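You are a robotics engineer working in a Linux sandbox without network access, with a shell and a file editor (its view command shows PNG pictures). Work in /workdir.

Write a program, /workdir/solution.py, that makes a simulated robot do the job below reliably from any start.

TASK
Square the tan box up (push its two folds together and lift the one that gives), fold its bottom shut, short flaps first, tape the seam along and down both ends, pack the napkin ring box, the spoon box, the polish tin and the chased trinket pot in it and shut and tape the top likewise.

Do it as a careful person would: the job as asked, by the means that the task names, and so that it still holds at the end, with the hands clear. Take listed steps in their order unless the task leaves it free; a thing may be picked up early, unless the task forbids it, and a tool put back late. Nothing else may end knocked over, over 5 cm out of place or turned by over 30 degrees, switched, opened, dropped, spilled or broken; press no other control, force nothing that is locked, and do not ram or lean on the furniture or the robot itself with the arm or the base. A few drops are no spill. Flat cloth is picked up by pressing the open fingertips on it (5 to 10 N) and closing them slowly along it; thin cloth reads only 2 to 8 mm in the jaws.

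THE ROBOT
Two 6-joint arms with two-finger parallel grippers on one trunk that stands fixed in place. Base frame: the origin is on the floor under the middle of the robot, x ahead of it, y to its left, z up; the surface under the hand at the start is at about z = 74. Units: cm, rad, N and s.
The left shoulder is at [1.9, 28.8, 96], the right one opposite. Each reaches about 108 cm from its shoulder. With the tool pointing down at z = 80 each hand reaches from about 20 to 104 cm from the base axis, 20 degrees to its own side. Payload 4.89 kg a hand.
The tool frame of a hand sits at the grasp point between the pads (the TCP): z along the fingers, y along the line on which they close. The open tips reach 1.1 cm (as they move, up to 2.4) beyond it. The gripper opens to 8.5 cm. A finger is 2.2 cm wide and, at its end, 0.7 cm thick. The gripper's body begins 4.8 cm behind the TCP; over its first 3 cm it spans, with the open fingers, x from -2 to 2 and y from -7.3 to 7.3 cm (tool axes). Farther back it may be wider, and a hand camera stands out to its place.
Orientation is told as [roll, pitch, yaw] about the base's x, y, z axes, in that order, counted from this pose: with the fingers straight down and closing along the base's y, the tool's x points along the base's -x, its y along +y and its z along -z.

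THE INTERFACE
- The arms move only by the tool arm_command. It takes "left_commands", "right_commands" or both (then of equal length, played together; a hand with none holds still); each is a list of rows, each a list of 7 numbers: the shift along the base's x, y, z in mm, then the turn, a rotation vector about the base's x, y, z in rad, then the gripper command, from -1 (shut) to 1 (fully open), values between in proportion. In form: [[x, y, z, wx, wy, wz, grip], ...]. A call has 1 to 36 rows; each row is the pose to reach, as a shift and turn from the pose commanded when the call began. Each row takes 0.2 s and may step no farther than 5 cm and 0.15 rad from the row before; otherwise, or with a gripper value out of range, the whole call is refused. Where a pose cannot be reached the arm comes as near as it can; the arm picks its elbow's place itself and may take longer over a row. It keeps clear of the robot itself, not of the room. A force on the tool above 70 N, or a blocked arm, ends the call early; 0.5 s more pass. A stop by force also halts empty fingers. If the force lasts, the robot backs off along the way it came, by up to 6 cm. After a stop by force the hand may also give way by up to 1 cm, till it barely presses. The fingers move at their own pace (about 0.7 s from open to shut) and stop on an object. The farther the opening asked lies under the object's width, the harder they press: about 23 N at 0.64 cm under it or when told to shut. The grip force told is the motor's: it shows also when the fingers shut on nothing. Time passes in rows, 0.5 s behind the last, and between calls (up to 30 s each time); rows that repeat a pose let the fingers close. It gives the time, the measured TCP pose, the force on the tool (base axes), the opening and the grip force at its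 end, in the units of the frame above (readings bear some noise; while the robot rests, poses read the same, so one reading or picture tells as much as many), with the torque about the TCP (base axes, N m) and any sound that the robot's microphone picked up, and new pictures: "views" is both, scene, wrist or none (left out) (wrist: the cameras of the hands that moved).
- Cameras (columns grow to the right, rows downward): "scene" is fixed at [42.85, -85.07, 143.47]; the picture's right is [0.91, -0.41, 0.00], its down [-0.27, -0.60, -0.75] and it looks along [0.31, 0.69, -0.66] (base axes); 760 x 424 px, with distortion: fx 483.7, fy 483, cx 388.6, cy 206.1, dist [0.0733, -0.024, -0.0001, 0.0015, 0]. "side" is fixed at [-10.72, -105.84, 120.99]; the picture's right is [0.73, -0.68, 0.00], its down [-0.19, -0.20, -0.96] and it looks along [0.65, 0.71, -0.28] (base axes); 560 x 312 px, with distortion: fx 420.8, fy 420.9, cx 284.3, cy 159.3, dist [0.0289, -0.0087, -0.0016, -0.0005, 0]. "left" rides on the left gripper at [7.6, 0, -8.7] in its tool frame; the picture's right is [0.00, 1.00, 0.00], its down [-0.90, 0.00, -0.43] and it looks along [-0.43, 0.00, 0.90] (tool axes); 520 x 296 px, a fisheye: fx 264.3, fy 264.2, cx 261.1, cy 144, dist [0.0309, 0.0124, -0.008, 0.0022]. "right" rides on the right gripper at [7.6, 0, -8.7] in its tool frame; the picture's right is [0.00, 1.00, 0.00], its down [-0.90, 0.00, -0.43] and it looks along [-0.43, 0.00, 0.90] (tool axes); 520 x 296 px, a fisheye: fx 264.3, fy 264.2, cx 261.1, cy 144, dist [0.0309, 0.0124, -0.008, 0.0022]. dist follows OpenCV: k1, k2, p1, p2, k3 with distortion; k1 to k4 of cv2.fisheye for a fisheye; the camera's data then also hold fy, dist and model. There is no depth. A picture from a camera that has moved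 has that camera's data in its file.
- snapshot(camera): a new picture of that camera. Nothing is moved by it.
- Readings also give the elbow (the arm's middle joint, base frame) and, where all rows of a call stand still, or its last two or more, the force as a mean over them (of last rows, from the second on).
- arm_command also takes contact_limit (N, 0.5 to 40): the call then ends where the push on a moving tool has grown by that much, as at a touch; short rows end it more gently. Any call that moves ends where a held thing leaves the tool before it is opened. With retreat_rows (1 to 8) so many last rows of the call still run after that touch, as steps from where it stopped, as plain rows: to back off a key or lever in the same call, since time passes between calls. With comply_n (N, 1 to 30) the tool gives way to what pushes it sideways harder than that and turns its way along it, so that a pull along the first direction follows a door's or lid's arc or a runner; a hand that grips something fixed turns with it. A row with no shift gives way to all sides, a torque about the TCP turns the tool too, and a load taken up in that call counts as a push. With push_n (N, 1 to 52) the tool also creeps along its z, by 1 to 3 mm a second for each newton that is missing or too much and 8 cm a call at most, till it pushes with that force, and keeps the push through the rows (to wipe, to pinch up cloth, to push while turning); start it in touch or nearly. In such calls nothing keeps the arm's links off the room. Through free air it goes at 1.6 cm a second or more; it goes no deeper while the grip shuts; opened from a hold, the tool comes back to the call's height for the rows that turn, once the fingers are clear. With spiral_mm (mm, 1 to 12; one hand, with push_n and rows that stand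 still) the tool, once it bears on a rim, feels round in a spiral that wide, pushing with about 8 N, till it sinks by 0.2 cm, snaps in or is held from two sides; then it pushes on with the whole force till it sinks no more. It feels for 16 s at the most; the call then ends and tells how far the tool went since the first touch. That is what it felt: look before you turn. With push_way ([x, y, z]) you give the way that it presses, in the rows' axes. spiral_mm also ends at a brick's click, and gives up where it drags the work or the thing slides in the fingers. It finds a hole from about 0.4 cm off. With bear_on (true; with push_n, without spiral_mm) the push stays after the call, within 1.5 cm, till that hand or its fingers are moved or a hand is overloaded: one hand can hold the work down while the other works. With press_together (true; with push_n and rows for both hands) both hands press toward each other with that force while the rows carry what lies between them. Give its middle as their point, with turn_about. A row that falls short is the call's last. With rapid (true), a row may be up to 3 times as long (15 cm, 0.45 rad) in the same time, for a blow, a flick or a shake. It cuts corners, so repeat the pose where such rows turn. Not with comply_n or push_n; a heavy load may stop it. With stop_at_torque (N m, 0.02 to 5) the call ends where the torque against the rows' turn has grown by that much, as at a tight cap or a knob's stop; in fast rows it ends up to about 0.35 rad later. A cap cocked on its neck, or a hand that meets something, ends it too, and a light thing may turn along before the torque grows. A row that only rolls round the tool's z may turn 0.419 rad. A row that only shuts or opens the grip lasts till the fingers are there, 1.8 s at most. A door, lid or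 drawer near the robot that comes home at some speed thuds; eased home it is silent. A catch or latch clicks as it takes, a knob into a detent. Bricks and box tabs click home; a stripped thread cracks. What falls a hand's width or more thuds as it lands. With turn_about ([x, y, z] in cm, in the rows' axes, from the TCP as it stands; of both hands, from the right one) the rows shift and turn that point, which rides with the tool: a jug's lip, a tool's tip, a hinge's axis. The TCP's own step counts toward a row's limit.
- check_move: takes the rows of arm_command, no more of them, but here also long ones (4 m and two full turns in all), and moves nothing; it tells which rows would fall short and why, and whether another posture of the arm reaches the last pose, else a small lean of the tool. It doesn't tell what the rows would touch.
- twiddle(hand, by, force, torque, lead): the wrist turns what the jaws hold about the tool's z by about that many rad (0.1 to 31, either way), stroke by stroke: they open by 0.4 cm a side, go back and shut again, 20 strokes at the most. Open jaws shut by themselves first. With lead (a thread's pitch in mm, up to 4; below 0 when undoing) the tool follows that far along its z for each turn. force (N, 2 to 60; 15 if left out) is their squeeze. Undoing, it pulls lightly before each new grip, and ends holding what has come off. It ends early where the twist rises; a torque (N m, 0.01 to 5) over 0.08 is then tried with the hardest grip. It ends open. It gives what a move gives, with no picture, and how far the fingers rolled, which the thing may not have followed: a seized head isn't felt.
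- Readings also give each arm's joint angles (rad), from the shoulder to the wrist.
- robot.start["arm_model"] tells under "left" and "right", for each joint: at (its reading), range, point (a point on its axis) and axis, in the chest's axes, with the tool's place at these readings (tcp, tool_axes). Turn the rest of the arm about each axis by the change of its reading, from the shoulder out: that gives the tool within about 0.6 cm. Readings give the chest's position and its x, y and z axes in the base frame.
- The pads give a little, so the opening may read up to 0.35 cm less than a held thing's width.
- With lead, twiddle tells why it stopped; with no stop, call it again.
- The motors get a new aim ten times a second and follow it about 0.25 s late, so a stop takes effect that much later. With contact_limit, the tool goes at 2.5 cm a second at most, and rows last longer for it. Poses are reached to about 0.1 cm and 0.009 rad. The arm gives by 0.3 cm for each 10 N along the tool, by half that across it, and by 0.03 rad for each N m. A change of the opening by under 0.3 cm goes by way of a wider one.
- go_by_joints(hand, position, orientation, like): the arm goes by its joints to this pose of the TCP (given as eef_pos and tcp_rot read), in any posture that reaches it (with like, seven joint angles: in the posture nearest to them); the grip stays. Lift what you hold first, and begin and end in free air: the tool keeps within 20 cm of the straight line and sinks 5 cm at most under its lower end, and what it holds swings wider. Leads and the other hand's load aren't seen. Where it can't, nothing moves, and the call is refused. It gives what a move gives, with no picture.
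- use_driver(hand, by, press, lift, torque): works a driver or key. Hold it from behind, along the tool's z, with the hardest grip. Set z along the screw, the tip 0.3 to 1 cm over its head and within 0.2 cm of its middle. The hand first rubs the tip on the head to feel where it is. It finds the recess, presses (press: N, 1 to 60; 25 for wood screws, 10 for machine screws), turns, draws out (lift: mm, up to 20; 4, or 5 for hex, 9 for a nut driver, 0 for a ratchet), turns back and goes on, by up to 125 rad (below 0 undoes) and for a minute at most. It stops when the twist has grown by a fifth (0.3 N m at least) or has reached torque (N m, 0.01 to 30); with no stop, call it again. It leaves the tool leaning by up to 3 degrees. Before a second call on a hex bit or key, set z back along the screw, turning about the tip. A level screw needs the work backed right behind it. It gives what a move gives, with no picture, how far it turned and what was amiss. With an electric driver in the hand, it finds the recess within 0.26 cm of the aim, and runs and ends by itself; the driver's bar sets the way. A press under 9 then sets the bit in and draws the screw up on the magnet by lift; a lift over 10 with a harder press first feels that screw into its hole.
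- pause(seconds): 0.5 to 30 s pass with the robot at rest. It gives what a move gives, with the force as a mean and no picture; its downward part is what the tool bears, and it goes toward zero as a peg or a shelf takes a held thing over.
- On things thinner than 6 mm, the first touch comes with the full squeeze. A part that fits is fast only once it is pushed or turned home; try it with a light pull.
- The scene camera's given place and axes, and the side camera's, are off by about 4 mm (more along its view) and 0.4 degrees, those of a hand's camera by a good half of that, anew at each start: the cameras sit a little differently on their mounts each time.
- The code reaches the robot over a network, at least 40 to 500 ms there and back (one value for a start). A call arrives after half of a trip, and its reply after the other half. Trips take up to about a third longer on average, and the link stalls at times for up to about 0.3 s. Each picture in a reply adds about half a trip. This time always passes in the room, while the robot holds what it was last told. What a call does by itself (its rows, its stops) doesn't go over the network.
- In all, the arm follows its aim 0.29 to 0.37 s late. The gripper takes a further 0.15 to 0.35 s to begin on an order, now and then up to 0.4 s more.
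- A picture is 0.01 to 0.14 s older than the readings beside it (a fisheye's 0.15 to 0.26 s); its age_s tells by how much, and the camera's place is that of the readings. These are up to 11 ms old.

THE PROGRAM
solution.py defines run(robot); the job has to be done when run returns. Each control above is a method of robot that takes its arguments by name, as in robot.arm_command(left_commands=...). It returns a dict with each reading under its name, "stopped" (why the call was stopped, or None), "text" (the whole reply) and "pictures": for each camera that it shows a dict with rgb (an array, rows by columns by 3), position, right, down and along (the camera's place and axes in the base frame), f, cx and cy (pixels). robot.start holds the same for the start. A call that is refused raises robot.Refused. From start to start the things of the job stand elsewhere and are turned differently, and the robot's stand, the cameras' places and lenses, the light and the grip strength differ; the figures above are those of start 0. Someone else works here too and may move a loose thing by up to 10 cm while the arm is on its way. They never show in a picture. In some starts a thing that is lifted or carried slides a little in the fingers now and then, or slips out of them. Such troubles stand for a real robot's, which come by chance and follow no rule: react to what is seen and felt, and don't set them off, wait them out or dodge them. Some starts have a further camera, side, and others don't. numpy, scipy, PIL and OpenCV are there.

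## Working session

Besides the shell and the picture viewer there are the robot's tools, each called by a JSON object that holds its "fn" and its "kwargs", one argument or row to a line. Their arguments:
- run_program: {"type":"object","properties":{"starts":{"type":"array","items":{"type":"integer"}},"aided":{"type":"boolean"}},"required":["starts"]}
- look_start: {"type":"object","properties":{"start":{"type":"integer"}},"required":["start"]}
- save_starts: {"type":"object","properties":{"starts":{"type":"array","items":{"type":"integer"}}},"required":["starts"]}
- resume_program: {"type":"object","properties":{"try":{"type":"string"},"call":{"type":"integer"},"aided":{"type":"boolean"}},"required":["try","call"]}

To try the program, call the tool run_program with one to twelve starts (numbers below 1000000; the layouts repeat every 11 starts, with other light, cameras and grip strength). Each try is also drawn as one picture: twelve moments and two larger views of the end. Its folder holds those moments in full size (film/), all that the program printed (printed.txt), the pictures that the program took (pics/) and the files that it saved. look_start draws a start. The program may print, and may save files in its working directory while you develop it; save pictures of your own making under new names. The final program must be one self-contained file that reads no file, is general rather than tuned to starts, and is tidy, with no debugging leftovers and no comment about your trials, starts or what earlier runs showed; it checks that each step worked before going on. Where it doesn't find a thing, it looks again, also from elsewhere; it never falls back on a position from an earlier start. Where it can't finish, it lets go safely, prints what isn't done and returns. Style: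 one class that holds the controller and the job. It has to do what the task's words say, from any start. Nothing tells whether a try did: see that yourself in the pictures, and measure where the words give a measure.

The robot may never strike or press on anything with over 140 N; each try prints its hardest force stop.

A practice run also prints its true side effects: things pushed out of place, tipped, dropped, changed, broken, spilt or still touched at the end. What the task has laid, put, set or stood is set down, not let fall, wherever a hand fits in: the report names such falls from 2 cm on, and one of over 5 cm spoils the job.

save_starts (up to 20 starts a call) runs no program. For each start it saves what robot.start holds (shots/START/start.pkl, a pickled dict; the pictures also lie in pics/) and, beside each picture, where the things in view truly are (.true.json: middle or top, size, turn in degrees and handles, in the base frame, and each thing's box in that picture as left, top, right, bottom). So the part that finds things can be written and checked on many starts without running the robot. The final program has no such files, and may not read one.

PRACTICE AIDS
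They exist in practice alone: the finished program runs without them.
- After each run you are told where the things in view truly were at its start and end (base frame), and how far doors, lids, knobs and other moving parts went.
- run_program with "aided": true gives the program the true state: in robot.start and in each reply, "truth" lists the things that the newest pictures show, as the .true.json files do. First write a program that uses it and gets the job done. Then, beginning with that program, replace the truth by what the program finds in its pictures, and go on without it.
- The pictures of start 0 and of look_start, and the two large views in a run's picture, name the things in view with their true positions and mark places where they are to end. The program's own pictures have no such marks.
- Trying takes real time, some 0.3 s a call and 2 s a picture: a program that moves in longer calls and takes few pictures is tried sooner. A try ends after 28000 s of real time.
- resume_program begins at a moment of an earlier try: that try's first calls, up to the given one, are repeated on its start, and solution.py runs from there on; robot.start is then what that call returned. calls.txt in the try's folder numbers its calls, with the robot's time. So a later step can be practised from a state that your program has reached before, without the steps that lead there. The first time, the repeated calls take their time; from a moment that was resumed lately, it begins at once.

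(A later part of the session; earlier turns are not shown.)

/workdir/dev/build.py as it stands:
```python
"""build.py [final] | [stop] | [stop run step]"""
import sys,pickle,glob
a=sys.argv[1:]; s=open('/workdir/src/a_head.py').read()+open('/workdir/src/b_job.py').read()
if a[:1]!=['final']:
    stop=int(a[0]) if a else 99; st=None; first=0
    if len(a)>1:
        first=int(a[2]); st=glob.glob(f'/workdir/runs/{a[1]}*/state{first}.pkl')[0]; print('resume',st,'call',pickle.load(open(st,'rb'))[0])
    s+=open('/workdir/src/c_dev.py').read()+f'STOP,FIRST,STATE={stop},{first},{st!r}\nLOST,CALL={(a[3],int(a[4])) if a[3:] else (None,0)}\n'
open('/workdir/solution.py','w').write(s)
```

```bash
cd /workdir && sed -n 1,520p src/b_job.py
```

```text
class Packer:
    """Drives both arms through the job. A step that goes wrong raises RuntimeError and is tried again."""

    def __init__(self, robot):
        self.robot = robot
        self.reading = robot.start
        self.aim = {hand: self.measured(hand) for hand in SIDE}
        self.held = {}
        self.heard = ""
        self.wood = {}
        self.place = {}
        self.shape = {}
        self.table = None
        self.bench = None
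        self.rim = None
        self.gun_home = None
        self.grip = GUN_GRIP
        self.item_grip = None
        self.packed = []
        self.lost = set()
        self.troubles = 0

    # Moving

    def measured(self, hand):
        axes = Rotation.from_euler("xyz", self.reading[hand + "_tcp_rot"]).as_matrix() @ DOWN
        return Pose(np.array(self.reading[hand + "_eef_pos"], float), axes, self.reading[hand + "_finger_gap"])

    def force(self, hand):
        return np.array(self.reading.get(hand + "_mean force", self.reading[hand + "_wrist_force"]), float)

    def settle(self, *hands):
        """Takes the measured poses as the commanded ones."""
        for hand in hands:
            self.aim[hand] = self.measured(hand)._replace(gap=self.aim[hand].gap)

    def rows(self, ways, step, spin):
        """Cuts ways, each a pose for one or both hands, into rows of at most step cm and spin degrees."""
        now = {hand: self.aim[hand] for hand in SIDE if any(hand in way for way in ways)}
        rows = []
        for way in ways:
            goal = {**now, **way}
            sweeps = {hand: sweep(hand, now[hand], goal[hand]) for hand in now}
            count = max(max(np.linalg.norm(goal[hand].at - now[hand].at) / step, sweeps[hand][1] / spin) for hand in now)
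            for part in np.linspace(0, 1, int(count) + 2)[1:]:
                rows.append({hand: sweeps[hand][0](part) for hand in now})
            now = goal
        return rows

    def command(self, hand, pose):
        aim = self.aim[hand]
        rotation = Rotation.from_matrix(pose.axes @ aim.axes.T).as_rotvec()
        return [float(value) for value in (*(pose.at - aim.at) * 10, *rotation, min(2 * pose.gap / OPEN - 1, 1))]

    def move(self, *ways, step=4.5, spin=8.0, hold=0, touch=None):
        """Takes the hands through the ways. With touch (N) it ends at a contact, and then returns True."""
        rows = self.rows(ways, step, spin)
        rows += rows[-1:] * hold
        while rows:
            batch = rows[:36]
            call = {hand + "_commands": [self.command(hand, row[hand]) for row in batch] for hand in batch[0]}
            self.reading = self.robot.arm_command(**call, **({"contact_limit": touch} if touch else {}))
            self.aim.update(batch[-1])
            text, stopped = self.reading["text"], self.reading["stopped"]
            self.heard += " ".join(re.findall(r"heard:.*", text))
            if not stopped and "short by" not in text:
                rows = rows[len(batch):]
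                continue
            self.settle(*SIDE)
            if not stopped:
                raise RuntimeError("a pose is out of reach")
            if "as much as was asked" in stopped:
                return True
            if "held thing left" not in stopped:
                raise RuntimeError("a hand ran into something")
            self.check_hold()
            rows = rows[int(re.search(r"row (\d+)", stopped).group(1)) - 1:]
        return False

    def check_hold(self):
        for hand, name in list(self.held.items()):
            if self.measured(hand).gap < 1.5:
                self.lost.add(self.held.pop(hand))
                raise RuntimeError(f"the {name} slipped out of the fingers")

    def ceiling(self):
        """A height of the TCP at which the hands pass over everything that they work on."""
        return max(part[:, 2].max() for part in self.shape.get(BOX, [Z[None] * TABLE])) + 9

    def travel(self, way, **options):
        """Takes the hands up, across and down to a way."""
        def lifted(hand, pose):
            high = shifted(pose, Z * max(self.ceiling() - pose.at[2], 0))
            inward = unit(np.array([6, 42 * SIDE[hand], high.at[2]]) - high.at)
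            nearer = (shifted(high, inward * back) for back in range(0, 20, 2))
            return next((choice for choice in nearer if reaches(hand, choice)), high)

        self.move({hand: lifted(hand, self.aim[hand]) for hand in way},
                  {hand: lifted(hand, pose) for hand, pose in way.items()}, way, **options)

    def press(self, way, force):
        """Lets the fingertips bear down with about that force from poses in which they just touch."""
        self.move(raised(way, -force * GIVE * 0.8), step=0.5, hold=3)
        self.bear(way, force)

    def bear(self, hands, force):
        for _ in range(5):
            missing = {hand: force - self.force(hand)[2] for hand in hands}
            if max(map(abs, missing.values())) < force / 4:
                return
            self.move({hand: shifted(self.aim[hand], -Z * np.clip(missing[hand] * GIVE, -0.5, 0.6)) for hand in hands},
                      step=0.5, hold=3)
        if min(self.force(hand)[2] for hand in hands) < force / 3:
            raise RuntimeError("the fingers do not bear on the card")

    # Seeing

    def look(self, *hands):
        self.settle(*hands)
        return [self.view(hand) for hand in hands]

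    def view(self, hand):
        picture = self.robot.snapshot(camera=hand)["pictures"][hand]
        rgb, valid = straightened(picture)
        log = np.log(rgb + 3)
        tint = np.dstack([log[..., 0] - log[..., 1], log[..., 2] - log[..., 1], log.mean(axis=2)])
        axes = np.column_stack([picture[key] for key in ("right", "down", "along")])
        view = View(np.array(picture["position"], float), axes, None, tint[..., 2], valid)
        if hand not in self.wood:
            spots = level(0)[40:100:2, 70:250:2]
            seen = sample(view, tint, spots)[sample(view, valid, spots) > 0.99]
            self.wood[hand] = np.median(seen, axis=0)
            for _ in range(4):
                distance = np.linalg.norm((seen - self.wood[hand])[:, :2], axis=1)
                self.wood[hand] = np.median(seen[distance <= np.median(distance)], axis=0)
        pose = self.measured(hand)
        fingers = outline(view, carried(hand_parts(pose.gap)[:6], pose), 5)
        return view._replace(colours=colour_classes(tint - self.wood[hand]), free=np.uint8(valid > fingers))

    def others(self, *names):
        return [part for name, parts in self.shape.items() if name not in {*names, *self.lost} for part in parts]

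    def proofs(self, views, colour, *names):
        """The evidence for a colour, blanked where known things other than the named ones are."""
        return [(view, evidence(view, colour, self.others(*names))) for view in views]

    def note(self, name, place):
        place = self.place[name] = np.array(place, float)
        if name == BOX:
            self.shape[name] = box_shape(place, self.rim) if self.rim else tube_shape(place)
        elif name == GUN:
            self.shape[name] = lying_gun(gun_parts(), place)
        else:
            self.shape[name] = self.standing(leaflet_parts() if name == LEAFLET else item_parts(name), place)

    def inside(self, place):
        """Whether a place is in the box as it stands top up."""
        if self.rim != LOW_RIM:
            return False
        across, along, _ = (point(place) - point(self.place[BOX])) @ turn(Z, self.place[BOX][2])
        return abs(across) < HALF_WIDE and abs(along) < HALF_LONG

    def standing(self, parts, place):
        return [part + Z * FLOOR * self.inside(place) for part in placed(parts, place)]

    def match(self, name, proofs, shape, guesses, steps, least=0.55):
        """Fits a thing to the evidence and notes its place if it stands out there."""
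        place = fit(proofs, shape, guesses, steps)
        found = contrast(proofs, shape(place)) > least
        if found:
            self.note(name, place)
        return found

    def see_gun(self, views):
        roll = blob(self.proofs(views, "orange", GUN), 5, 6, 9)
        guesses = [[*(roll - (turn(Z, yaw) @ GUN_ROLL)[:2]), yaw] for yaw in range(-180, 180, 20)]
        return self.match(GUN, self.proofs(views, "blue", GUN), lambda place: lying_gun(gun_blue(), place),
                          guesses, [1, 1, 5])

    def see_leaflet(self, views):
        proofs = self.proofs(views, "paper", LEAFLET)
        places = [[x, y, 0] for x in range(100, 126, 4) for y in range(-50, 21, 10)]
        best = max(places, key=lambda place: contrast(proofs, placed(leaflet_foot(), place)))
        return self.match(LEAFLET, proofs, lambda place: placed(leaflet_foot(), place), [best], [1.5, 3, 4], 0.4)

    def see_flat_carton(self, views):
        """Finds the flat carton; the slots between its flaps lie nearer to the fold that stays down."""
        proofs = self.proofs(views, "card", BOX)
        middle = blob(proofs, 1, 13, 24)
        guesses = [[*(middle + (turn(Z, yaw) @ Y)[:2] * HALF_WIDE), yaw, FLAT] for yaw in range(-75, 90, 30)]
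        if not self.match(BOX, proofs, tube_shape, guesses, [2, 2, 8, 0], 0.8):
            return False

        def slot_depth(place):
            spots = placed([block(np.r_[-12:-6:0.5, 6.5:12.5:0.5], np.arange(-5.5, -2.4, 0.1), (1.1,))], place)[0]
            profiles = [sample(view, view.light, spots.reshape(24, -1, 3)).mean(axis=0) for view in views]
            return sum(np.median(profile) - profile.min() for profile in profiles)

        x, y, yaw, _ = self.place[BOX]
        turned = [x + 2 * HALF_WIDE * sin(yaw), y - 2 * HALF_WIDE * cos(yaw), yaw % 360 - 180, FLAT]
        self.note(BOX, max([x, y, (yaw + 180) % 360 - 180, FLAT], turned, key=slot_depth))
        return True

    def see_box(self, views):
        """Finds the opened carton again, lying or standing, within a hand's width of where it was."""
        proofs = self.proofs(views, "card", BOX, LEAFLET, *self.packed)
        proofs = [(view, proof * (outline(view, [part for name in self.packed for part in self.shape[name]], 3) == 0))
                  for view, proof in proofs]
        shape = (lambda place: box_shape(place, self.rim)) if self.rim else tube_shape
        known = self.place[BOX]
        rough = fit(proofs, shape, [known], [3, 3, 6] + [0] * (len(known) - 3))
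        folds = [0 if fold > 70 else 5 for fold in known[4:]]
        skew = 8 if not self.rim else 3 if self.rim > LOW_RIM and known[6] < 70 else 0
        return self.match(BOX, proofs, shape, [rough], [0.6, 0.6, 2, skew] + folds, 0.75)

    def see_item(self, name, views, in_box=False):
        """Finds an item on the table or in the box."""
        colour = "gleam" if name == POT and in_box else COLOUR[name]
        proofs = self.proofs(views, colour, name, *([] if colour == "metal" else [BOX]))
        if in_box:
            room = placed([block((-7.3, 7.3), (-10.9, 10.9), (FLOOR, 6))], self.place[BOX])
            proofs = [(view, proof * outline(view, room)) for view, proof in proofs]
        length, _, height = SIZE[name]
        spot = blob(proofs, 0.75 * height, length / 2 - 0.4, length / 2 + 1.5)
        guesses = [[*spot, yaw] for yaw in ([0] if name in ROUND else [0, 45, 90, 135])]
        return self.match(name, proofs, partial(self.standing, item_face(name)), guesses,
                          [1, 1, 0 if name in ROUND else 12], 0.4 if in_box else 0.55)

    def search(self, name, see, ways):
        """Looks from each of the ways in turn until see finds the thing."""
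        for way in ways:
            self.travel(way, hold=2)
            if see(self.look(*way)):
                return
        raise RuntimeError(f"the {name} is not to be seen")

    def overviews(self, *hands):
        """Ways from which the hands see their halves of the table."""
        eyes = {LEFT: [(42, 16, 125), (50, 34, 120), (36, -2, 128)], RIGHT: [(42, -42, 125), (50, -58, 120), (36, -46, 128)]}
        return [{hand: lookout(eyes[hand][index], 0, 18) for hand in hands} for index in range(3)]

    def box_views(self):
        """Ways from which both hands see the box obliquely."""
        middle = point(self.place[BOX], 48)
        return [{hand: lookout(middle - turn(Z, -side * yaw) @ X * distance, -side * yaw, pitch)
                 for hand, side in SIDE.items()} for yaw, distance, pitch in ((55, 33, 26), (40, 38, 29), (70, 30, 22))]

    def find_box(self):
        self.search(BOX, self.see_box, self.box_views())

    def find_gun(self):
        self.search(GUN, self.see_gun, self.overviews(RIGHT))

    def look_into_box(self, name):
        """Whether the left hand sees an item in the box from above."""
        self.travel({LEFT: lookout(point(self.in_box(0, 7), 38), self.place[BOX][2] - 90, -7)}, hold=2)
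        views = self.look(LEFT)
        for other in self.packed:
            self.see_item(other, views, True)
        return self.see_item(name, views, True)

    def find_item(self, name):
        if self.rim != LOW_RIM or not self.look_into_box(name):
            ways = self.overviews(LEFT) + [{LEFT: lookout((86, 28, 112), -90, 0)}] + self.overviews(RIGHT)
            self.search(name, partial(self.see_item, name), ways)

    def survey(self):
        """Finds the things and the bare table, and picks the place to work at."""
        for way in self.overviews(LEFT, RIGHT):
            self.travel(way, hold=2)
            views = self.look(LEFT, RIGHT)
            if GUN not in self.place:
                self.see_gun(views[1:])
            if BOX not in self.place:
                self.see_flat_carton(views)
            if LEAFLET not in self.place:
                self.see_leaflet(views)
            for name in SIZE:
                if name not in self.place:
                    self.see_item(name, views[:1])
            missing = [name for name in (GUN, BOX, *SIZE) if name not in self.place]
            if not missing:
                break
        else:
            raise RuntimeError(f"the {missing[0]} is not to be seen")
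        wood = [np.maximum(view.colours["wood"], outline(view, self.others(BOX), 3)) * view.free for view in views]
        bare = np.max([sample(view, np.maximum(seen, view.colours["card"] * view.free), level(0))
                       for view, seen in zip(views, wood)], axis=0)
        self.table = np.uint8(cv2.medianBlur(np.uint8(bare * 255), 9) > 127)
        edge = np.median(GRID[self.table[:, 70:250].argmax(axis=0), 0, 0])
        self.gun_home = self.place[GUN]
        beside_gun = max(part[:, 1].max() for part in self.shape[GUN]) + 31
        self.bench = np.array([max(73.0, edge + 13), max(-7.0, beside_gun), 0.0])

    # Handling the items

    def grip_pose(self, name, place, yaw, pitch, roll, shift=0.0):
        """The pose for taking an item, shifted along it, with the fingers a little apart from it."""
        _, width, height = SIZE[name]
        axes = facing(place[2] + yaw, pitch, roll)
        base = self.standing([X * shift], place)[0]
        foot = max(height - 2.3, 0.7) if name != POT else 0.8
        pose = touching(axes, width, base + Z * foot)
        contact = base + Z * (foot + min(height, 3.2 if name == POT else height)) / 2
        pad = pose.at + axes[:, 2] * (contact - pose.at)[2] / axes[2, 2]
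        return shifted(pose, contact - pad, width + (1.3 if self.inside(place) else 2))

    def way_out(self, place, pose):
        """The shift that takes the hand away from an item: back along the fingers, or up out of the box."""
        return Z * PLUNGE if self.inside(place) else -pose.axes[:, 2] * APPROACH

    def obstacles(self, name):
        """The solids around an item; for one in the box, its walls and open flaps are taken as thick."""
        if not self.inside(self.place[name]):
            return faces(self.others(name))
        walls = [block((HALF_WIDE, 30), (-30, 30), (0, LOW_RIM + FLAP)), block((-30, 30), (HALF_LONG, 30), (0, LOW_RIM + FLAP))]
        return faces(self.others(name, BOX) + placed(walls + [wall * (-1, -1, 1) for wall in walls], self.place[BOX]))

    def hand_room(self, place, pose, solids):
        """The room around the left hand as it comes to a pose at an item's place; below 0 if there is none."""
        poses = [shifted(pose, self.way_out(place, pose) * part) for part in (0, 0.4, 1)]
        if not reaches(LEFT, *poses, shifted(pose, Z * 3)):
            return -1.0
        points = np.vstack([carried([hand_skin(round(pose.gap, 1))], each)[0] for each in poses] + [forearm_end(LEFT, pose)])
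        return min(clearance(points, solids), 4 * (points[:, 2].min() - TABLE))

    def choose_grip(self, name, place, solids, packing):
        """The best (yaw, pitch, roll, shift) for an item, or None. To go into the box the hand needs a certain pitch."""
        yaws = range(0, 360, 15) if name in ROUND else (0, 180)
        if packing:
            grips, rooms = product(yaws, [PACKING_PITCH[name]], [0], [0]), [1.0]
        elif self.inside(place):
            shifts = [0] if name in ROUND else (0, -2, 2, -3.5, 3.5)
            grips, rooms = product(yaws, range(-24, 33, 8), range(-20, 21, 4), shifts), [0.6, 0.1]
        else:
            pitches = range(-45, 46, 15) if name in ROUND else range(-50, 41, 5)
            grips, rooms = product(yaws, pitches, (0, -8, 8, -15, 15), [0]), [1.0, 0.2]

        def cost(grip):
            joints = arm_joints(LEFT, self.grip_pose(name, place, *grip))
            return np.inf if joints is None else np.abs([*grip[1:], joints[5]]) @ (1, 4, 5, 4)

        room = lru_cache(None)(lambda grip: self.hand_room(place, self.grip_pose(name, place, *grip), solids))
        grips = sorted(grips, key=cost)
        return next((grip for least in rooms for grip in grips if room(grip) > least), None)

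    def slide(self, name):
        """Slides an item that cannot be gripped toward free room, under the shut fingertips."""
        place, solids = self.place[name], self.obstacles(name)
        length, width, height = SIZE[name]
        if self.inside(place):
            goal, steps = self.place[BOX][:2], (2, 3.5, 5)
            leans = product(self.place[BOX][2] + np.array([-90, 90]), (0, -15, 15, 30), range(-24, 25, 8))
        else:
            goal, steps = np.array([78, 26]), (4, 8)
            leans = product(range(-180, 180, 30), (0, -25, 25, -50, 50), [0])
        shifts = [turn(Z, yaw) @ X * step for yaw in range(0, 360, 30) for step in steps]
        rim = skin(item_parts(name), 2.0)
        spots = self.standing([block(np.array([0, -0.45, 0.45]) * (length - width), [0], [height])], place)[0]
        for shift, spot, lean in product(sorted(shifts, key=lambda each: np.linalg.norm((place + each)[:2] - goal)), spots,
                                         sorted(leans, key=lambda each: np.hypot(*each[1:]))):
            start = touching(facing(*lean), 0, spot - unit(shift) * width / 6)
            end = shifted(start, shift)
            if (clearance(self.standing([rim], place + shift)[0], solids) > 0.3
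                    and min(self.hand_room(place, pose, solids) for pose in (start, end)) > 0.1):
                break
        else:
            raise RuntimeError(f"there is no way to take the {name}")
        self.travel({LEFT: shifted(start, self.way_out(place, start))}, hold=1)
        self.move({LEFT: shifted(start, Z)}, {LEFT: shifted(start, -Z * 0.8)}, step=0.4, touch=4)
        self.bear([LEFT], 6)
        self.move({LEFT: shifted(self.aim[LEFT], shift)}, step=0.4, touch=15)
        self.move({LEFT: shifted(self.aim[LEFT], Z * 1.5)}, {LEFT: shifted(end, self.way_out(place, end))}, step=1.5)
        self.note(name, place + shift)
        self.see_item(name, self.look(LEFT), self.inside(place))

    def pick(self, name, packing):
        """Takes an item with the left hand, after a last look from close by. False if it lies badly for packing."""
        for _ in range(7):
            place = self.place[name]
            grip = self.choose_grip(name, place, self.obstacles(name), packing)
            if packing and (grip is None or self.inside(place)):
                return False
            if grip is None:
                self.slide(name)
                continue
            planned = self.grip_pose(name, place, *grip)
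            away = self.way_out(place, planned)
            self.travel({LEFT: shifted(planned, away)}, hold=2)
            if not self.see_item(name, self.look(LEFT), self.inside(place)):
                self.find_item(name)
                continue
            self.place[name][2] = place[2] + (self.place[name][2] - place[2] + 90) % 180 - 90
            pose = self.grip_pose(name, self.place[name], *grip)
            if np.linalg.norm(pose.at - planned.at) > 1.8 or abs(self.place[name][2] - place[2]) > 10:
                continue
            if self.inside(place):
                pose = planned
            else:
                self.move({LEFT: shifted(pose, away * 0.6)})
            if self.move({LEFT: pose}, step=0.5, touch=6):
                pose = shifted(self.aim[LEFT], Z * 0.3)
            if pose.at[2] < planned.at[2] + (4 if self.inside(place) else 1):
                self.move({LEFT: pose._replace(gap=0)}, hold=2)
                if 2 < self.measured(LEFT).gap < SIZE[name][1] + 0.6:
                    self.held[LEFT], self.item_grip = name, grip
                    self.move({LEFT: shifted(pose, Z * 2, 0)}, step=1)
                    return True
                self.move({LEFT: pose}, hold=1)
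            self.move({LEFT: shifted(planned, away)}, step=2)
        raise RuntimeError(f"the fingers miss the {name}")

    def set_down(self, pose):
        """Lowers the item in the left hand until it stands, about at a pose, and lets go of it."""
        self.check_hold()
        self.move({LEFT: shifted(pose, -Z * 1.0, 0)}, step=0.25, touch=3)
        del self.held[LEFT]
        self.move({LEFT: self.aim[LEFT]._replace(gap=self.measured(LEFT).gap + 1.0)}, hold=2)

    def drag_path(self):
        """Places of the flat carton on its way to the bench, turning when that keeps it clearest."""
        start = self.place[BOX]
        ends = [place[:2] - (turn(Z, place[2]) @ Y)[:2] * HALF_WIDE for place in (start, self.bench)]

        def path(lag):
            places = []
            for part in np.linspace(0, 1, 13):
                yaw = start[2] * (1 - part ** lag)
                middle = ends[0] + (ends[1] - ends[0]) * part
                places.append([*(middle + (turn(Z, yaw) @ Y)[:2] * HALF_WIDE), yaw, FLAT])
            return places

        solids = faces(self.others(BOX, *SIZE))
        rim = skin([block((-HALF_TUBE, HALF_TUBE), (-26, 11), (0.2, 0.8))], 1.5)
        return max(map(path, (1, 2, 4, 0.6)),
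                   key=lambda places: min(2, clearance(np.vstack([placed([rim], p)[0] for p in places[1:]]), solids)))

    def work_zone(self):
        """The solids that the items have to keep out of, and those that will be in the way of packing."""
        zone = placed([block((-15, 15), (-30, 18), (0, 5))], self.bench)
        if not self.rim:
            zone += [np.vstack(tube_shape(place)) for place in self.drag_path()]
        return faces(zone), faces(placed([block((-9, 9), (-12.5, 12.5), (0, LOW_RIM + FLAP))], self.bench))

    def lies_well(self, name, place, zone, box):
        """Whether an item at a place is out of the way and can be taken from there into the box."""
        points = placed([skin(item_parts(name), 2.0)], place)[0]
        return (clearance(points * (1, 1, 0) + Z * (TABLE + 0.5), zone) > 1.5
                and self.choose_grip(name, place, box + faces(self.others(name, BOX)), True) is not None)

    def parking_places(self, name, zone, box):
        """Free places for an item, the best first."""
        free = self.table.copy()
        for part in self.others(name):
            cv2.fillConvexPoly(free, cv2.convexHull(np.int32((part[:, 1::-1] - GRID[0, 0, ::-1]) / CELL)), 0)
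        room = cv2.distanceTransform(free, cv2.DIST_L2, 5) * CELL
        length, width, _ = SIZE[name]
        now = self.place[name]
        choices = []
        for x, y, yaw in product(range(62, 94, 2), range(12, 48, 2), [0] if name in ROUND else range(-90, 91, 30)):
            place = np.array([x, y, now[2] + yaw])
            spine = placed([np.outer(np.linspace(-0.5, 0.5, 5), X * (length - width))], place)[0]
            around = room[tuple(np.int32((spine[:, :2] - GRID[0, 0]) / CELL).T)].min() - width / 2
            if around > 2:
                choices.append((np.hypot(*(place - now)[:2]) + abs(yaw) / 15 - 8 * min(around, 4.5), tuple(place)))
        return (np.array(place) for _, place in sorted(choices)
                if self.lies_well(name, np.array(place), zone, box)
                and self.lies_well(name, place + np.array([0.8, -0.8, 0]), zone, box))

    def put_aside(self):
        """Sets the item in the left hand down where it is out of the way and within easy reach."""
        name = self.held[LEFT]
        solids = faces(self.others(name))
        places = (place for place in self.parking_places(name, *self.work_zone())
                  if self.hand_room(place, self.grip_pose(name, place, *self.item_grip), solids) > 0.8)
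        place = next(places, self.place[name])
        pose = self.grip_pose(name, place, *self.item_grip)
        self.travel({LEFT: shifted(pose, Z * 3, 0)}, step=2.5, hold=1)
        self.set_down(pose)
        self.note(name, place)
        self.move({LEFT: shifted(self.aim[LEFT], self.way_out(place, pose))}, step=2.5)

    def park(self, name):
        self.pick(name, False)
        self.put_aside()

    def clear_bench(self):
        """Parks the items that lie in the carton's way, the leftmost first."""
        zone, box = self.work_zone()
        for _ in range(2 * len(SIZE)):
            astray = [name for name in SIZE if not self.lies_well(name, self.place[name], zone, box)]
            if not astray:
                return
            self.park(max(astray, key=lambda name: self.place[name][1]))
        raise RuntimeError("there is no room for the items")

    # Squaring the carton up

    def find_flat_carton(self):
        self.search(BOX, self.see_flat_carton, self.overviews(LEFT, RIGHT))

    def draw_carton_in(self):
        """Slides the flat carton to the bench under two fingertips, its folds to the left and right."""
        for _ in range(5):
            self.find_flat_carton()
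            off = self.place[BOX][:3] - self.bench
            if np.hypot(*off[:2]) < 1.5 and abs(off[2]) < 4:
                return
            self.clear_bench()
            places = [place for place in self.drag_path() if abs(place[2] - off[2]) < 75]
            ways = [{} for _ in places]
            for hand, side in SIDE.items():
                spot = turn(Z, np.clip(off[2], -35, 35) - off[2]) @ Y * side * 10.5 - Y * HALF_WIDE + Z * 1.1
                for pitch in range(20, 61, 5):
                    axes = facing(-side * 45, pitch) @ turn(Z, -side * 90)
                    poses = [touching(axes, 0, placed([spot], place)[0]) for place in places]
                    if reaches(hand, shifted(poses[0], Z * 8), *poses):
                        break
```

```bash
cd /workdir && sed -n 520,1012p src/b_job.py; cat src/c_dev.py
```

```text
                        break
                for way, pose in zip(ways, poses):
                    way[hand] = pose
            self.travel(raised(ways[0], 1.5))
            self.press(ways[0], 10)
            sunk = {hand: self.aim[hand].at - ways[0][hand].at for hand in SIDE}
            self.move(*({hand: shifted(way[hand], sunk[hand]) for hand in SIDE} for way in ways), step=1.2)
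            self.move(raised(self.aim, 3), step=1)
        raise RuntimeError("the carton does not slide into place")

    def wall_pusher(self, angle, squeeze=0.0):
        """The right hand's pose against the rising end wall when that stands at an angle."""
        if angle <= 90:
            tip = Y * (-10.9 - 15 * cos(angle)) + Z * (0.1 + 15 * sin(angle) - min(1.5, angle / 11.5))
        else:
            tip = Y * (-11.3 - 13.4 * cos(angle)) + Z * (0.3 + 13.4 * sin(angle))
        place = self.place[BOX]
        return Pose(placed([tip + Y * (squeeze - 1.1) + Z * tip_reach(6)], place)[0], facing(place[2] + 90), 6)

    def fold_stop(self, lean):
        """The left hand's pose against the fold that stays on the table."""
        place = self.place[BOX]
        axes = facing(place[2] - 90, lean)
        corner = placed([Y * 11.05 + Z * (0.1 + 2.2 * sin(lean))], place)[0]
        return Pose(corner - axes @ (-1.1, 0, tip_reach(6)), axes, 6)

    def open_carton(self):
        """Pushes the two folds together and lifts the one that gives."""
        for squeeze in (2.6, 3.2, 3.8):
            wide = {LEFT: shifted(self.fold_stop(0), Y * 1.3), RIGHT: self.wall_pusher(0, -1.3)}
            self.travel(raised(wide, 2.5), hold=1)
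            self.settle(*SIDE)
            if self.move(wide, step=0.4, touch=8) and max(self.aim[hand].at[2] - wide[hand].at[2] for hand in SIDE) > 0.4:
                self.draw_carton_in()
                continue
            self.move({LEFT: self.fold_stop(0), RIGHT: self.wall_pusher(0)}, step=0.4)
            self.move({RIGHT: self.wall_pusher(4, squeeze)}, step=0.15, hold=3)
            angles = (5, 6, 7, 9, 12, 15, 20, 30, 40, 50, 60, 70, 83)
            self.move(*({LEFT: self.fold_stop(np.clip((angle - 40) / 2, 0, 22)),
                         RIGHT: self.wall_pusher(angle, squeeze * min(1, 5.5 / angle))} for angle in angles), step=0.6)
            self.move(*({RIGHT: self.wall_pusher(angle)} for angle in (70, 55, 40, 25)), step=1.2)
            self.move({hand: shifted(self.aim[hand], Y * side + Z * 3) for hand, side in SIDE.items()})
            self.note(BOX, [*self.place[BOX][:3], 40])
            self.find_box()
            if self.place[BOX][3] > 25:
                return
            self.draw_carton_in()
        raise RuntimeError("the carton stays flat")

    def square_carton(self):
        """Pins the carton by a flap and bends it past square, so that it springs back to square."""
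        for _ in range(3):
            place = self.place[BOX]
            pin = touching(facing(place[2], 42), 0, placed([X * (1.8 - HALF_TUBE) - Y * 2 + Z * CARD], place)[0])
            outside = shifted(pin, Z * 2 - X * 4)
            first = max(place[3] - 15, 10)
            self.travel({LEFT: outside, RIGHT: self.wall_pusher(first, -1)})
            self.move({LEFT: shifted(pin, Z * 1.0)}, step=1.5)
            self.press({LEFT: pin}, 25)
            self.move(*({RIGHT: self.wall_pusher(angle)} for angle in np.linspace(first, 138, 20)), step=0.8, hold=25)
            self.move(*({RIGHT: self.wall_pusher(angle)} for angle in np.linspace(130, 65, 12)), step=1.5)
            self.move({LEFT: shifted(pin, Z * 1.5)}, {LEFT: outside}, step=1.2)
            self.note(BOX, [*place[:3], 85])
            self.find_box()
            if self.place[BOX][3] > 78:
                return
        raise RuntimeError("the carton does not stay square")

    # Turning the box

    def clamp(self, middle, yaw, pitches, half=11.0):
        """The way in which the open fingertips of both hands bear on the box's end walls."""
        way = {}
        for (hand, side), pitch in zip(SIDE.items(), pitches):
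            axes = turn(Z, yaw) @ turn(Y, -pitch) @ facing(-90 * side, 30)
            way[hand] = Pose(middle + turn(Z, yaw) @ Y * side * half - axes @ (-1.1, 0, tip_reach(6)), axes, 6)
        return way

    def carry_box(self, stations):
        """Clamps the box at the first of some (middle, yaw, pitches), carries it through them and lets go."""
        middle, yaw, pitches = stations[0]
        self.travel(self.clamp(middle + Z * 7, yaw, pitches, 18))
        self.move(self.clamp(middle, yaw, pitches, 13), step=1.8)
        self.move(self.clamp(middle, yaw, pitches), step=0.4, hold=3)
        squeeze = (self.force(LEFT) - self.force(RIGHT)) @ turn(Z, yaw) @ Y / 2
        if not 3 < squeeze < 35:
            self.move(self.clamp(middle, yaw, pitches, 14), step=1)
            raise RuntimeError("the hands do not get hold of the box")
        self.move(*(self.clamp(*station) for station in stations[1:-1]), step=1.5, spin=5)
        self.move(self.clamp(*stations[-1]), step=0.4, hold=1)
        middle, yaw, pitches = stations[-1]
        self.move(self.clamp(middle, yaw, pitches, 12.5), step=0.5)
        self.move(self.clamp(middle + Z * 5, yaw, np.clip(pitches, 0, 40), 17), step=2)

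    def tip_box(self, before, after):
        """Turns the box a quarter away from the robot. Before and after give its height below its middle."""
        place = self.place[BOX]
        start, end = point(place, before), point(self.bench, after)
        if not self.rim:
            start -= turn(Z, place[2]) @ Y * HALF_WIDE * cos(place[3])
        stations = [(start, place[2], (58, 58)), (start + Z * 1.5, place[2], (58, 58))]
        for angle in range(0, 91, 10):
            height = 1.5 + before * cos(angle) + after * sin(angle)
            stations.append((point(self.bench, height), 0, (58 - angle, 58 - angle)))
        self.carry_box(stations + [(end, 0, (-32, -32))])

    def stand_bottom_up(self):
        self.tip_box(HALF_WIDE + CARD / 2, HALF_TUBE)
        self.rim = HIGH_RIM
        self.note(BOX, [*self.bench, 0, 0, 0, 0, 0])
        self.find_box()

    def lay_on_side(self):
        self.tip_box(HALF_TUBE, HALF_WIDE + CARD / 2)
        self.rim = None
        self.note(BOX, [*self.bench, 90])

    def stand_top_up(self):
        self.tip_box(HALF_WIDE + CARD / 2, LOW_RIM / 2)
        self.rim = LOW_RIM
        self.note(BOX, [*self.bench, 0, 0, 0, 0, 0])
        self.find_box()

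    def swivel_box(self, offset):
        """Sets the standing box down at an offset (x, y, yaw) from the bench."""
        place, height = self.place[BOX], max(self.rim - WALL / 2, 7.5)
        places = np.linspace(place[:3], self.bench + offset, 7)
        self.carry_box([(point(each, height + lift), each[2], (0, 30))
                        for each, lift in [(places[0], 0), *product(places, [0.8]), (places[-1], 0)]])
        self.note(BOX, [*places[-1], *place[3:]])
        self.find_box()

    # Folding

    def flap_pusher(self, axes, out, hinge, fold, radius):
        """The pose with shut fingertips on the outside of a flap that is folded in by an angle."""
        normal = out * cos(fold) + Z * sin(fold)
        return touching(axes, 0, hinge + radius * (Z * cos(fold) - out * sin(fold)) + 0.2 * normal, normal)

    def fold_flaps(self, out, offset, height, lean, last):
        """Folds two facing flaps in and lets the creases set; out points to the left hand's flap. False if they jam."""
        middle = point(self.place[BOX], height)

        def way(fold, radius=None):
            radius = radius or np.interp(fold, [0, 90, 135], [5.3, 5.0, 4.5])
            pitch = np.interp(fold, [100, 170], [lean, 0])
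            return {hand: self.flap_pusher(facing(-90 * side, pitch), out * side, middle + out * side * offset, fold, radius)
                    for hand, side in SIDE.items()}

        self.travel(way(-25, 11))
        self.move(way(-35, 6.5), step=1.5)
        if self.move(*map(way, range(-20, 61, 10)), step=0.5, touch=16):
            self.move(way(-10), way(-10, 11), step=1.8)
            return False
        self.move(*map(way, np.linspace(60, last, 10)), step=0.7, hold=35)
        felt = min(np.linalg.norm(self.force(hand)) for hand in SIDE)
        self.move(*map(way, np.linspace(last, 30, 8)), way(20, 11), step=1.8)
        if felt < 1.5:
            raise RuntimeError("a flap was missed")
        return True

    def fold_short_flaps(self, further=0):
        """Bends the short flaps far in, so that they spring back to about level."""
        place = self.place[BOX]
        last = further + (154 if self.rim == HIGH_RIM else 150)
        if not self.fold_flaps(turn(Z, place[2]) @ Y, HALF_LONG, self.rim - 0.45, 20, last):
            raise RuntimeError("the short flaps jam")
        self.note(BOX, [*place[:4], 88, 88, *place[6:]])
        self.find_box()

    def fold_long_flaps(self):
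        """Creases the long flaps; they spring back half way and are held down again for the tape."""
        for further in (6, 12, None):
            place = self.place[BOX]
            if self.fold_flaps(turn(Z, place[2]) @ X, HALF_WIDE, self.rim - 0.05, 30, 92):
                break
            if further is None:
                raise RuntimeError("the long flaps jam on the short ones")
            self.find_box()
            self.fold_short_flaps(further)
        self.note(BOX, [*place[:6], 53, 53])
        self.find_box()
        if min(self.place[BOX][6:]) < 35:
            raise RuntimeError("a long flap still stands up")

    # Taping

    def gun_pose(self, origin, axes):
        """The right hand's pose that puts the gun at an origin with some axes."""
        return Pose(origin + axes @ (self.grip[0], *GUN_GRIP[1:3]), axes @ facing(180, -self.grip[3]), 0)

    def upright_gun(self, roller, lean=0.0):
        """The pose with the gun's roller at a point and its handle above it, leaning along the seam."""
        along = turn(Z, self.place[BOX][2]) @ Y
        ahead, up = -Z * cos(lean) - along * sin(lean), Z * sin(lean) - along * cos(lean)
        axes = np.column_stack([ahead, up, np.cross(ahead, up)])
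        return self.gun_pose(roller - axes @ GUN_ROLLER, axes)

    def gun_above(self, pose, height):
        """The pose, raised or lowered so that the gun is at a height over the table."""
        return shifted(pose, Z * (TABLE + height - np.vstack(held_gun(gun_parts(), pose, self.grip))[:, 2].min()))

    def see_grip(self, steps):
        """Measures where and at what pitch the right hand holds the gun; False if it has slid far."""
        shape = partial(held_gun, gun_blue(), self.measured(RIGHT))
        proofs = [(view, evidence(view, "blue")) for view in self.look(RIGHT)]
        grip = fit(proofs, shape, [self.grip], steps)
        sound = contrast(proofs, shape(grip)) > 0.6 and np.all(abs(grip - GUN_GRIP) < (2, 1, 1, 20))
        if sound:
            self.grip = grip
        return sound

    def take_gun(self):
        """Takes the gun by its handle, after a last look from close by."""
        def handle():
            place = self.place[GUN]
            spot = lying_gun([GUN_GRIP[:3]], place)[0]
            poses = [Pose(spot, facing(place[2] + 180 + skew, -GUN_GRIP[3]), 4.5) for skew in (0, 4, -4, 8, -8, 12, -12)]
            return next((pose for pose in poses if reaches(RIGHT, pose, shifted(pose, Z * 10))), poses[0])

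        for _ in range(4):
            planned = handle()
            self.travel({RIGHT: shifted(planned, Z * 10, 7)}, hold=2)
            if not self.see_gun(self.look(RIGHT)):
                self.find_gun()
                continue
            pose = handle()
            if np.linalg.norm(pose.at - planned.at) > 2:
                continue
            self.move({RIGHT: shifted(pose, Z * 4.5)})
            if self.move({RIGHT: pose}, step=0.5, touch=6):
                continue
            self.move({RIGHT: pose._replace(gap=0)}, hold=3)
            self.grip = GUN_GRIP
            if 1.7 < self.measured(RIGHT).gap < 2.8 and self.see_grip([0.3, 0.2, 0.3, 0]):
                self.held[RIGHT] = GUN
                return
            self.move({RIGHT: pose}, hold=1)
        raise RuntimeError("the fingers miss the tape gun")

    def carry_gun(self, goal):
        """Takes the gun to a pose, close above the table, and turns it over well clear of the box."""
        now = self.aim[RIGHT]
        aside = self.upright_gun(point(self.bench - Y * 38))
        ways = [{RIGHT: self.gun_above(now, 5)}]
        for start, end in ((now, aside), (aside, goal)):
            between, angle = sweep(RIGHT, start, end)
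            count = int(max(angle / 7.5, np.linalg.norm((end.at - start.at)[:2]) / 3)) + 2
            ways += [{RIGHT: self.gun_above(between(part), 5)} for part in np.linspace(0, 1, count)[1:]]
        self.move(*ways, step=3.5, hold=2)
        self.check_hold()

    def reseat_gun(self):
        """Stands the upright gun on its roller and slides the fingers down its handle to the roll."""
        if self.force(RIGHT)[2] < -2.5:
            self.move({RIGHT: self.gun_above(self.aim[RIGHT], -2)}, step=0.5, touch=3)
        loose = self.aim[RIGHT]._replace(gap=3.2)
        self.move({RIGHT: loose}, hold=1)
        self.move({RIGHT: self.gun_above(loose, -1.5)}, step=0.5, touch=6)
        self.move({RIGHT: shifted(self.aim[RIGHT], Z * 0.5)}, {RIGHT: shifted(self.aim[RIGHT], Z * 0.5, 0)}, hold=3)
        self.check_hold()
        self.grip = np.r_[GUN_GRIP[0], self.grip[1:]]

    def put_gun_back(self):
        if self.aim[RIGHT].at[2] > TABLE + 18:
            height = np.vstack(self.shape[BOX])[:, 2].max() - TABLE + 4
            past = self.upright_gun(point(self.in_box(0, -HALF_LONG - 6)))
            self.move(*({RIGHT: self.gun_above(pose, height)} for pose in (self.aim[RIGHT], past)), step=3.5)
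        pose = self.gun_pose(point(self.gun_home, GUN_HEIGHT), turn(Z, self.gun_home[2]))
        self.carry_gun(pose)
        self.move({RIGHT: shifted(pose, Z * 1.5)}, step=2)
        self.move({RIGHT: pose}, step=0.4, touch=8)
        del self.held[RIGHT]
        self.note(GUN, self.gun_home)
        self.move({RIGHT: self.aim[RIGHT]._replace(gap=5)}, hold=2)
        self.move({RIGHT: shifted(self.aim[RIGHT], Z * 8)}, step=2.5)

    def return_gun(self):
        if RIGHT not in self.held:
            self.take_gun()
        self.put_gun_back()

    def lay_tape(self):
        """Runs the gun up one end, along the seam and down the other, while the left hand holds the flaps shut."""
        place = self.place[BOX]
        top, along = point(place, self.rim + 0.05), turn(Z, place[2]) @ Y
        near, far = top - along * HALF_LONG, top + along * HALF_LONG
        start, end = near - Z * TAPE_TAIL, far - Z * TAPE_TAIL
        offset = np.zeros(3)

        def roller(spot, slope, lean, force):
            """The way that presses the roller on a spot; the slope is -90 on the first end, 0 on top, then 90."""
            normal, lever = Z * cos(slope) + along * sin(slope), spot - self.upright_gun(spot, lean).at
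            give = GIVE * normal + GUN_TWIST * np.cross(np.cross(lever, normal), lever)
            return {RIGHT: self.upright_gun(spot + offset + normal * ROLLER_RADIUS - force * give, lean)}

        def roll(*stations):
            """Rolls through (spot, slope, lean) stations, and corrects the offset by the force that is felt."""
            for spot, slope, lean in stations:
                normal, force = Z * cos(slope) + along * sin(slope), {0: 8.5, 90: 6}.get(abs(slope), 5)
                for _ in range(6):
                    self.move(roller(spot, slope, lean, force), step=0.6, hold=2)
                    self.check_hold()
                    felt = np.linalg.norm(self.force(RIGHT) - weight)
                    if felt > 2:
                        break
                    offset[:] -= normal * 0.25
                if not 2 < felt < 24:
                    raise RuntimeError("the roller does not run on the box")
                error = (self.aim[RIGHT].at - roller(spot, slope, lean, felt)[RIGHT].at) @ normal
                offset[:] += normal * np.clip(0.7 * error, 0 if slope % 90 else -0.3, 0.4)

        straddle = touching(facing(place[2] - 90, 45), 6.5, top + along * 7)
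        self.travel({LEFT: shifted(straddle, Z * 7)})
        self.move({LEFT: straddle}, step=0.8)
        self.press({LEFT: straddle}, 25)
        self.take_gun()
        self.bear([LEFT], 25)
        self.carry_gun(self.upright_gun(start - along * 4))
        for _ in range(3):
            self.move({RIGHT: self.upright_gun(start - along * 2)}, step=2, hold=3)
            weight = self.force(RIGHT)
            if weight[2] < -2 and self.see_grip([0.4, 0.2, 0, 3]):
                break
            self.reseat_gun()
        else:
            raise RuntimeError("the tape gun sits askew in the fingers")
        roll(*((near - Z * down, -90, 0) for down in (TAPE_TAIL, TAPE_TAIL, 3, 0.6)))
        roll(*((near + along * run, slope, 0) for run, slope in ((0.15, -65), (0.35, -40), (0.65, -20), (1.2, 0))))
        roll((top - along * 8.5, 0, 3), (top - along * 6, 0, 8), (top - along * 3, 0, 15))
        beside = touching(facing(place[2] - 156, 50), 0, top + turn(Z, place[2]) @ X * 5.8)
        self.move({LEFT: shifted(straddle, Z * 0.2, OPEN)}, {LEFT: shifted(straddle, Z * 5, OPEN)}, step=1)
        self.move({LEFT: shifted(beside, Z * 5 + along * 3)}, {LEFT: shifted(beside, Z)})
        self.press({LEFT: beside}, 25)
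        roll(*((top + along * run, 0, 15 + (run + 3) * 3.2) for run in (-3, 0, 3.5, 7, 10.3)))
        self.move(*(roller(far + (along * 0.5 - Z * 0.3) * sin(slope), slope, 60 + slope / 18, force)
                    for slope, force in ((20, 4), (40, 2), (60, 1), (80, 1))),
                  roller(far + along * 0.4 - Z * 1.2, 90, 65, 1), step=0.4)
        roll(*((far - Z * down, 90, 65) for down in (1.7, 3.3, TAPE_TAIL)))
        self.heard = ""
        for lean in (55, 46, 40, 36, 32, 28):
            if "snap" not in self.heard:
                roll((end, 90, lean))
        self.note(BOX, [*place[:3], 0, 90, 90, 90, 90])
        self.move({RIGHT: shifted(self.aim[RIGHT], along * 2.5)}, {RIGHT: self.upright_gun(far + along * 2.5 + Z * 3, 10)},
                  step=1.5)
        self.move({LEFT: shifted(beside, Z * 3)}, step=1)

    def check_tape(self):
        """Looks at the seam and at both ends of the box."""
        place = self.place[BOX]
        way = {LEFT: lookout(point(self.in_box(0, 30), 42), place[2] - 90, 16),
               RIGHT: lookout(point(self.in_box(-19, -27), 42), place[2] + 55, 18)}
        self.travel(way, hold=2)
        views = self.look(*way)
        tails = [block([0], [side * (HALF_LONG + CARD / 2)], self.rim - np.arange(0.5, 4, 0.5)) for side in (1, -1)]
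        seam = block([0], np.arange(-10, 11), [self.rim + CARD / 2])
        seen = [[sample(view, view.colours["orange"], line) for line in placed([seam, tail], place)]
                for view, tail in zip(views, tails)]
        if np.maximum(seen[0][0], seen[1][0]).mean() < 0.85 or min(tail.mean() for _, tail in seen) < 0.6:
            raise RuntimeError("the tape does not cover the seam and both ends")

    def tape(self):
        self.lay_tape()
        self.attempt(self.return_gun)
        self.find_box()
        self.check_tape()

    # Packing

    def in_box(self, across, along, yaw=0.0):
        """The place at an offset from the middle of the box."""
        place = self.place[BOX]
        return np.array([*placed([X * across + Y * along], place)[0][:2], place[2] + yaw])

    def berth(self, name):
        """The hand's poses over the box's middle line and, leaning, with an item's edge on its place in the box."""
        across, along, yaw = BERTH[name]
        middle, upright = (self.grip_pose(name, self.in_box(row, along, yaw), 0, PACKING_PITCH[name], 0)._replace(gap=0)
                           for row in (0, across))
        lean = turn(turn(Z, self.place[BOX][2]) @ Y, -15 if across > 0 else 21)
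        edge = point(self.in_box(across - np.sign(across) * SIZE[name][1] / 2, along), FLOOR)
        return middle, Pose(edge + lean @ (upright.at - edge), lean @ upright.axes, 0)

    def pack(self, name):
        """The hand is nearly as wide as the box, so it leans to set an item down beside a wall."""
        for _ in range(3):
            if self.pick(name, True):
                break
            self.park(name)
        else:
            raise RuntimeError(f"there is no room to take the {name}")
        middle, pose = self.berth(name)
        self.travel({LEFT: shifted(middle, Z * PLUNGE)}, step=3.5, hold=1)
        self.check_hold()
        self.settle(LEFT)
        if self.move({LEFT: shifted(middle, Z * 5)}, {LEFT: shifted(pose, Z * 3.5)}, step=0.5, spin=3, touch=10):
            raise RuntimeError(f"the {name} does not go into the box")
        self.set_down(pose)
        self.note(name, self.in_box(*BERTH[name]))
        gap = self.aim[LEFT].gap
        self.move({LEFT: shifted(self.aim[LEFT], Z * 3.5)}, {LEFT: shifted(middle, Z * 7, gap)}, step=0.5, spin=3)
        self.move({LEFT: shifted(middle, Z * PLUNGE, 0)}, step=1.5)
        self.find_item(name)
        if not self.inside(self.place[name]):
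            raise RuntimeError(f"the {name} is not in the box")
        self.packed.append(name)
        self.find_box()

    # The job

    def steps(self):
        closing = [("fold the short flaps of the {}", self.fold_short_flaps),
                   ("turn the box for taping the {}", partial(self.swivel_box, TAPING_PLACE)),
                   ("fold the long flaps of the {}", self.fold_long_flaps),
                   ("tape the {}", self.tape)]
        return [("find the things", self.survey),
                ("make room", self.clear_bench),
                ("draw the carton in", self.draw_carton_in),
                ("open the carton", self.open_carton),
                ("square the carton up", self.square_carton),
                ("stand it bottom up", self.stand_bottom_up),
                *((text.format("bottom"), step) for text, step in closing),
                ("turn the box back", partial(self.swivel_box, 0)),
                ("lay the box on its side", self.lay_on_side),
                ("stand it top up", self.stand_top_up),
                *((f"pack the {name}", partial(self.pack, name)) for name in BERTH),
                *((text.format("top"), step) for text, step in closing)]

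    def back_off(self):
        """Takes the hands off the work, puts down what they hold and takes them up and out of the way."""
        self.settle(*SIDE)
        self.check_hold()
        if RIGHT in self.held:
            self.put_gun_back()
        for hand in SIDE:
            pose = self.aim[hand]
            if pose.at[2] < self.ceiling():
                away = Z if self.inside(pose.at) else -pose.axes[:, 2]
                self.move({hand: shifted(pose, away * 4)}, step=1)
        if LEFT in self.held:
            self.put_aside()
        self.travel(self.overviews(LEFT, RIGHT)[0], step=2.5)

    def take_stock(self):
        """Finds the box again, and whatever has slipped out of the fingers."""
        if self.bench is None:
            return
        if self.rim or self.place[BOX][3] > FLAT:
            self.find_box()
        for name in sorted(self.lost):
            if name == GUN:
                self.find_gun()
            else:
                self.find_item(name)
            self.lost.remove(name)

    def attempt(self, step):
        for tries in range(5):
            try:
                if tries:
                    self.back_off()
                    self.take_stock()
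                return step()
            except (RuntimeError, self.robot.Refused) as trouble:
                self.troubles += 1
                if tries == 4 or self.troubles > 12:
                    raise
                print(f"Trying again, because {trouble}.")

    def give_up(self):
        """Lets go safely, as far as the arms can."""
        for _ in range(3):
            try:
                return self.back_off()
            except (RuntimeError, self.robot.Refused) as trouble:
                print(f"While letting go: {trouble}.")

    def run(self):
        steps = self.steps()
        while steps:
            try:
                self.attempt(steps[0][1])
            except (RuntimeError, self.robot.Refused) as trouble:
                self.give_up()
                print(f"Stopped, because {trouble}. Not done: {', '.join(text for text, _ in steps)}.")
                return
            steps.pop(0)
        print("The box is packed, and taped at the bottom and the top.")


def run(robot):
    Packer(robot).run()


# ---- dev ----
import os, sys, pickle, time, traceback, inspect
np.set_printoptions(precision=2, suppress=True, linewidth=250)
def log(*a):
    with open('log.txt', 'a') as f: print(*a, file=f)
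def where():
    return '/'.join(f.function for f in inspect.stack(0)[::-1] if f.function not in ('run','attempt','<module>','<lambda>','<listcomp>','move','view','where','look','go','_run_code','_run_module_as_main','search','match','note','call'))
class Spy:
    def __init__(s, robot): s.r=robot; s.start=robot.start; s.Refused=robot.Refused; s.n=CALL0; s.T={}
    def __getattr__(s, name):
        def call(**k):
            s.last=getattr(s.r,name)(**k); s.n+=1; return s.last
        return call
class Dev(Packer):
    def __init__(s, robot):
        super().__init__(Spy(robot)); s.pics={}
    def move(s,*w,**k):
        try: return super().move(*w,**k)
        finally:
            r=s.reading; hs=[h for h in SIDE if any(h in x for x in w)]
            log(f"{s.robot.n} [{r['time']:.0f}] {where()}",*[f"{h[0]} {s.measured(h).at.round(1)} F{s.force(h).round(0).astype(int)} g{r[h+'_finger_gap']:.1f}" for h in hs],*[l[:150] for l in r['text'].split('\n')[1:] if not l.startswith(('left_','right_','chest','left joints','right joints','hardest press'))])
    def view(s,h):
        v=super().view(h); r=s.robot.last; n=f'v{s.robot.n:03d}_{h}'
        s.robot.T={t['name']:t for t in r.get('truth') or []}
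        pickle.dump(dict(r=r,where=where(),pose=tuple(s.measured(h)),wood=s.wood[h],place=dict(s.place),rim=s.rim,packed=list(s.packed)),open(n+'.pkl','wb'))
        s.pics=dict(list(s.pics.items())[-2:])
        s.pics[id(v.free)]=(n,np.uint8(straightened(r['pictures'][h])[0][...,::-1]).copy(),v); cv2.imwrite(n+'.png',s.pics[id(v.free)][1])
        return v
    def draw(s,proofs,parts,ok=True):
        for v,_ in proofs:
            n,im,_=s.pics[id(v.free)]; cv2.drawContours(im,cv2.findContours(outline(v,parts),cv2.RETR_LIST,cv2.CHAIN_APPROX_NONE)[0],-1,(0,255,255) if ok else (0,0,255),1); cv2.imwrite(n+'.png',im)
    def match(s,name,proofs,shape,guesses,steps,least=.55):
        p=fit(proofs,shape,guesses,steps); c=contrast(proofs,shape(p)); s.draw(proofs,shape(p),c>least)
        T=s.robot.T; t=T.get('blue '+name if name==GUN else name); tr=''
        if t and name!=BOX: tr=f"TRUE {(t['handles'][0] if name==GUN else t['centre'])} {t['yaw']} {t['tilt']}"
        if name==BOX and T:
            W={k.split()[2] if k!=BOX else 'front':np.array(v['centre']) for k,v in T.items() if k==BOX or k.endswith('wall')}
            mid=[(W[a]+W[b])/2 for a,b in(('front','back'),('left','right')) if a in W and b in W]
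            tr=f"TRUE {mid[0] if mid and s.rim else W.get('front',W)} {t and t['yaw']+90} "+' '.join(k[8:].replace(' flap','').replace(' bottom','B').replace(' top','T').replace(' wall','W')+'=%g'%v['now'] for k,v in sorted(T.items()) if 'now' in v and abs(v['now'])>.5 and 'back wall' not in k)
        log(f'   SEE {name} {p} c={c:.2f}',tr)
        if c>least: s.note(name,p)
        return c>least
    def see_grip(s,g):
        ok=super().see_grip(g); g=s.grip; pose=s.measured(RIGHT); axes=pose.axes@facing(180,-g[3]).T; v=list(s.pics.values())[-1][2]
        s.draw([(v,0)],[(q-g[:3])@axes.T+pose.at for q in gun_blue()]); t=s.robot.T.get('blue tape gun')
        log('   GRIP',g,*([axes.T@(np.array(x)-pose.at)+(g[0],0,.4) for x in (t['handles'][0],t['centre'])] if t else []),ok); return ok
    def steps(s):
        def go(i,text,f):
            st={k:v for k,v in s.__dict__.items() if k not in('robot','reading','pics')}; st['aim']={h:tuple(p) for h,p in s.aim.items()}
            if not os.path.exists(f'state{i}.pkl'): pickle.dump((s.robot.n,st),open(f'state{i}.pkl','wb'))
            log(f'=== step {i} {text} (call {s.robot.n}) {time.strftime("%H:%M:%S")}')
            try: f()
            except RuntimeError as e: log('!!! TROUBLE',e); raise
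        S=super().steps()
        return [(t,partial(go,i,t,f if i<STOP else lambda:0)) for i,(t,f) in enumerate(S)][FIRST:STOP+1]
def run(robot):
    global CALL0
    CALL0=0
    if STATE: CALL0,st=pickle.load(open(STATE,'rb'))
    d=Dev(robot)
    if STATE: d.__dict__.update(st); d.aim={h:Pose(*p) for h,p in d.aim.items()}; d.gun_home=d.place[GUN] if d.gun_home is None else d.gun_home
    if LOST:
        d.aim={h:d.measured(h) for h in SIDE}; d.lost={LOST}; d.robot.n=CALL; d.back_off(); d.take_stock()
    d.run()
```

```bash
cd /workdir && python3 dev/build.py && tail -5 solution.py && grep -n "^STOP\|^FIRST\|^STATE\|^LOST" solution.py; du -sh runs; df -h /workdir | tail -1; free -m
```

```text
    if LOST:
        d.aim={h:d.measured(h) for h in SIDE}; d.lost={LOST}; d.robot.n=CALL; d.back_off(); d.take_stock()
    d.run()
STOP,FIRST,STATE=99,0,None
LOST,CALL=(None, 0)
1479:STOP,FIRST,STATE=99,0,None
1480:LOST,CALL=(None, 0)
845M	runs
/dev/vda        252G  2.4G   79G   3% /
               total        used        free      shared  buff/cache   available
Mem:            3984         359        3635          13         212        3625
Swap:              0           0           0
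```

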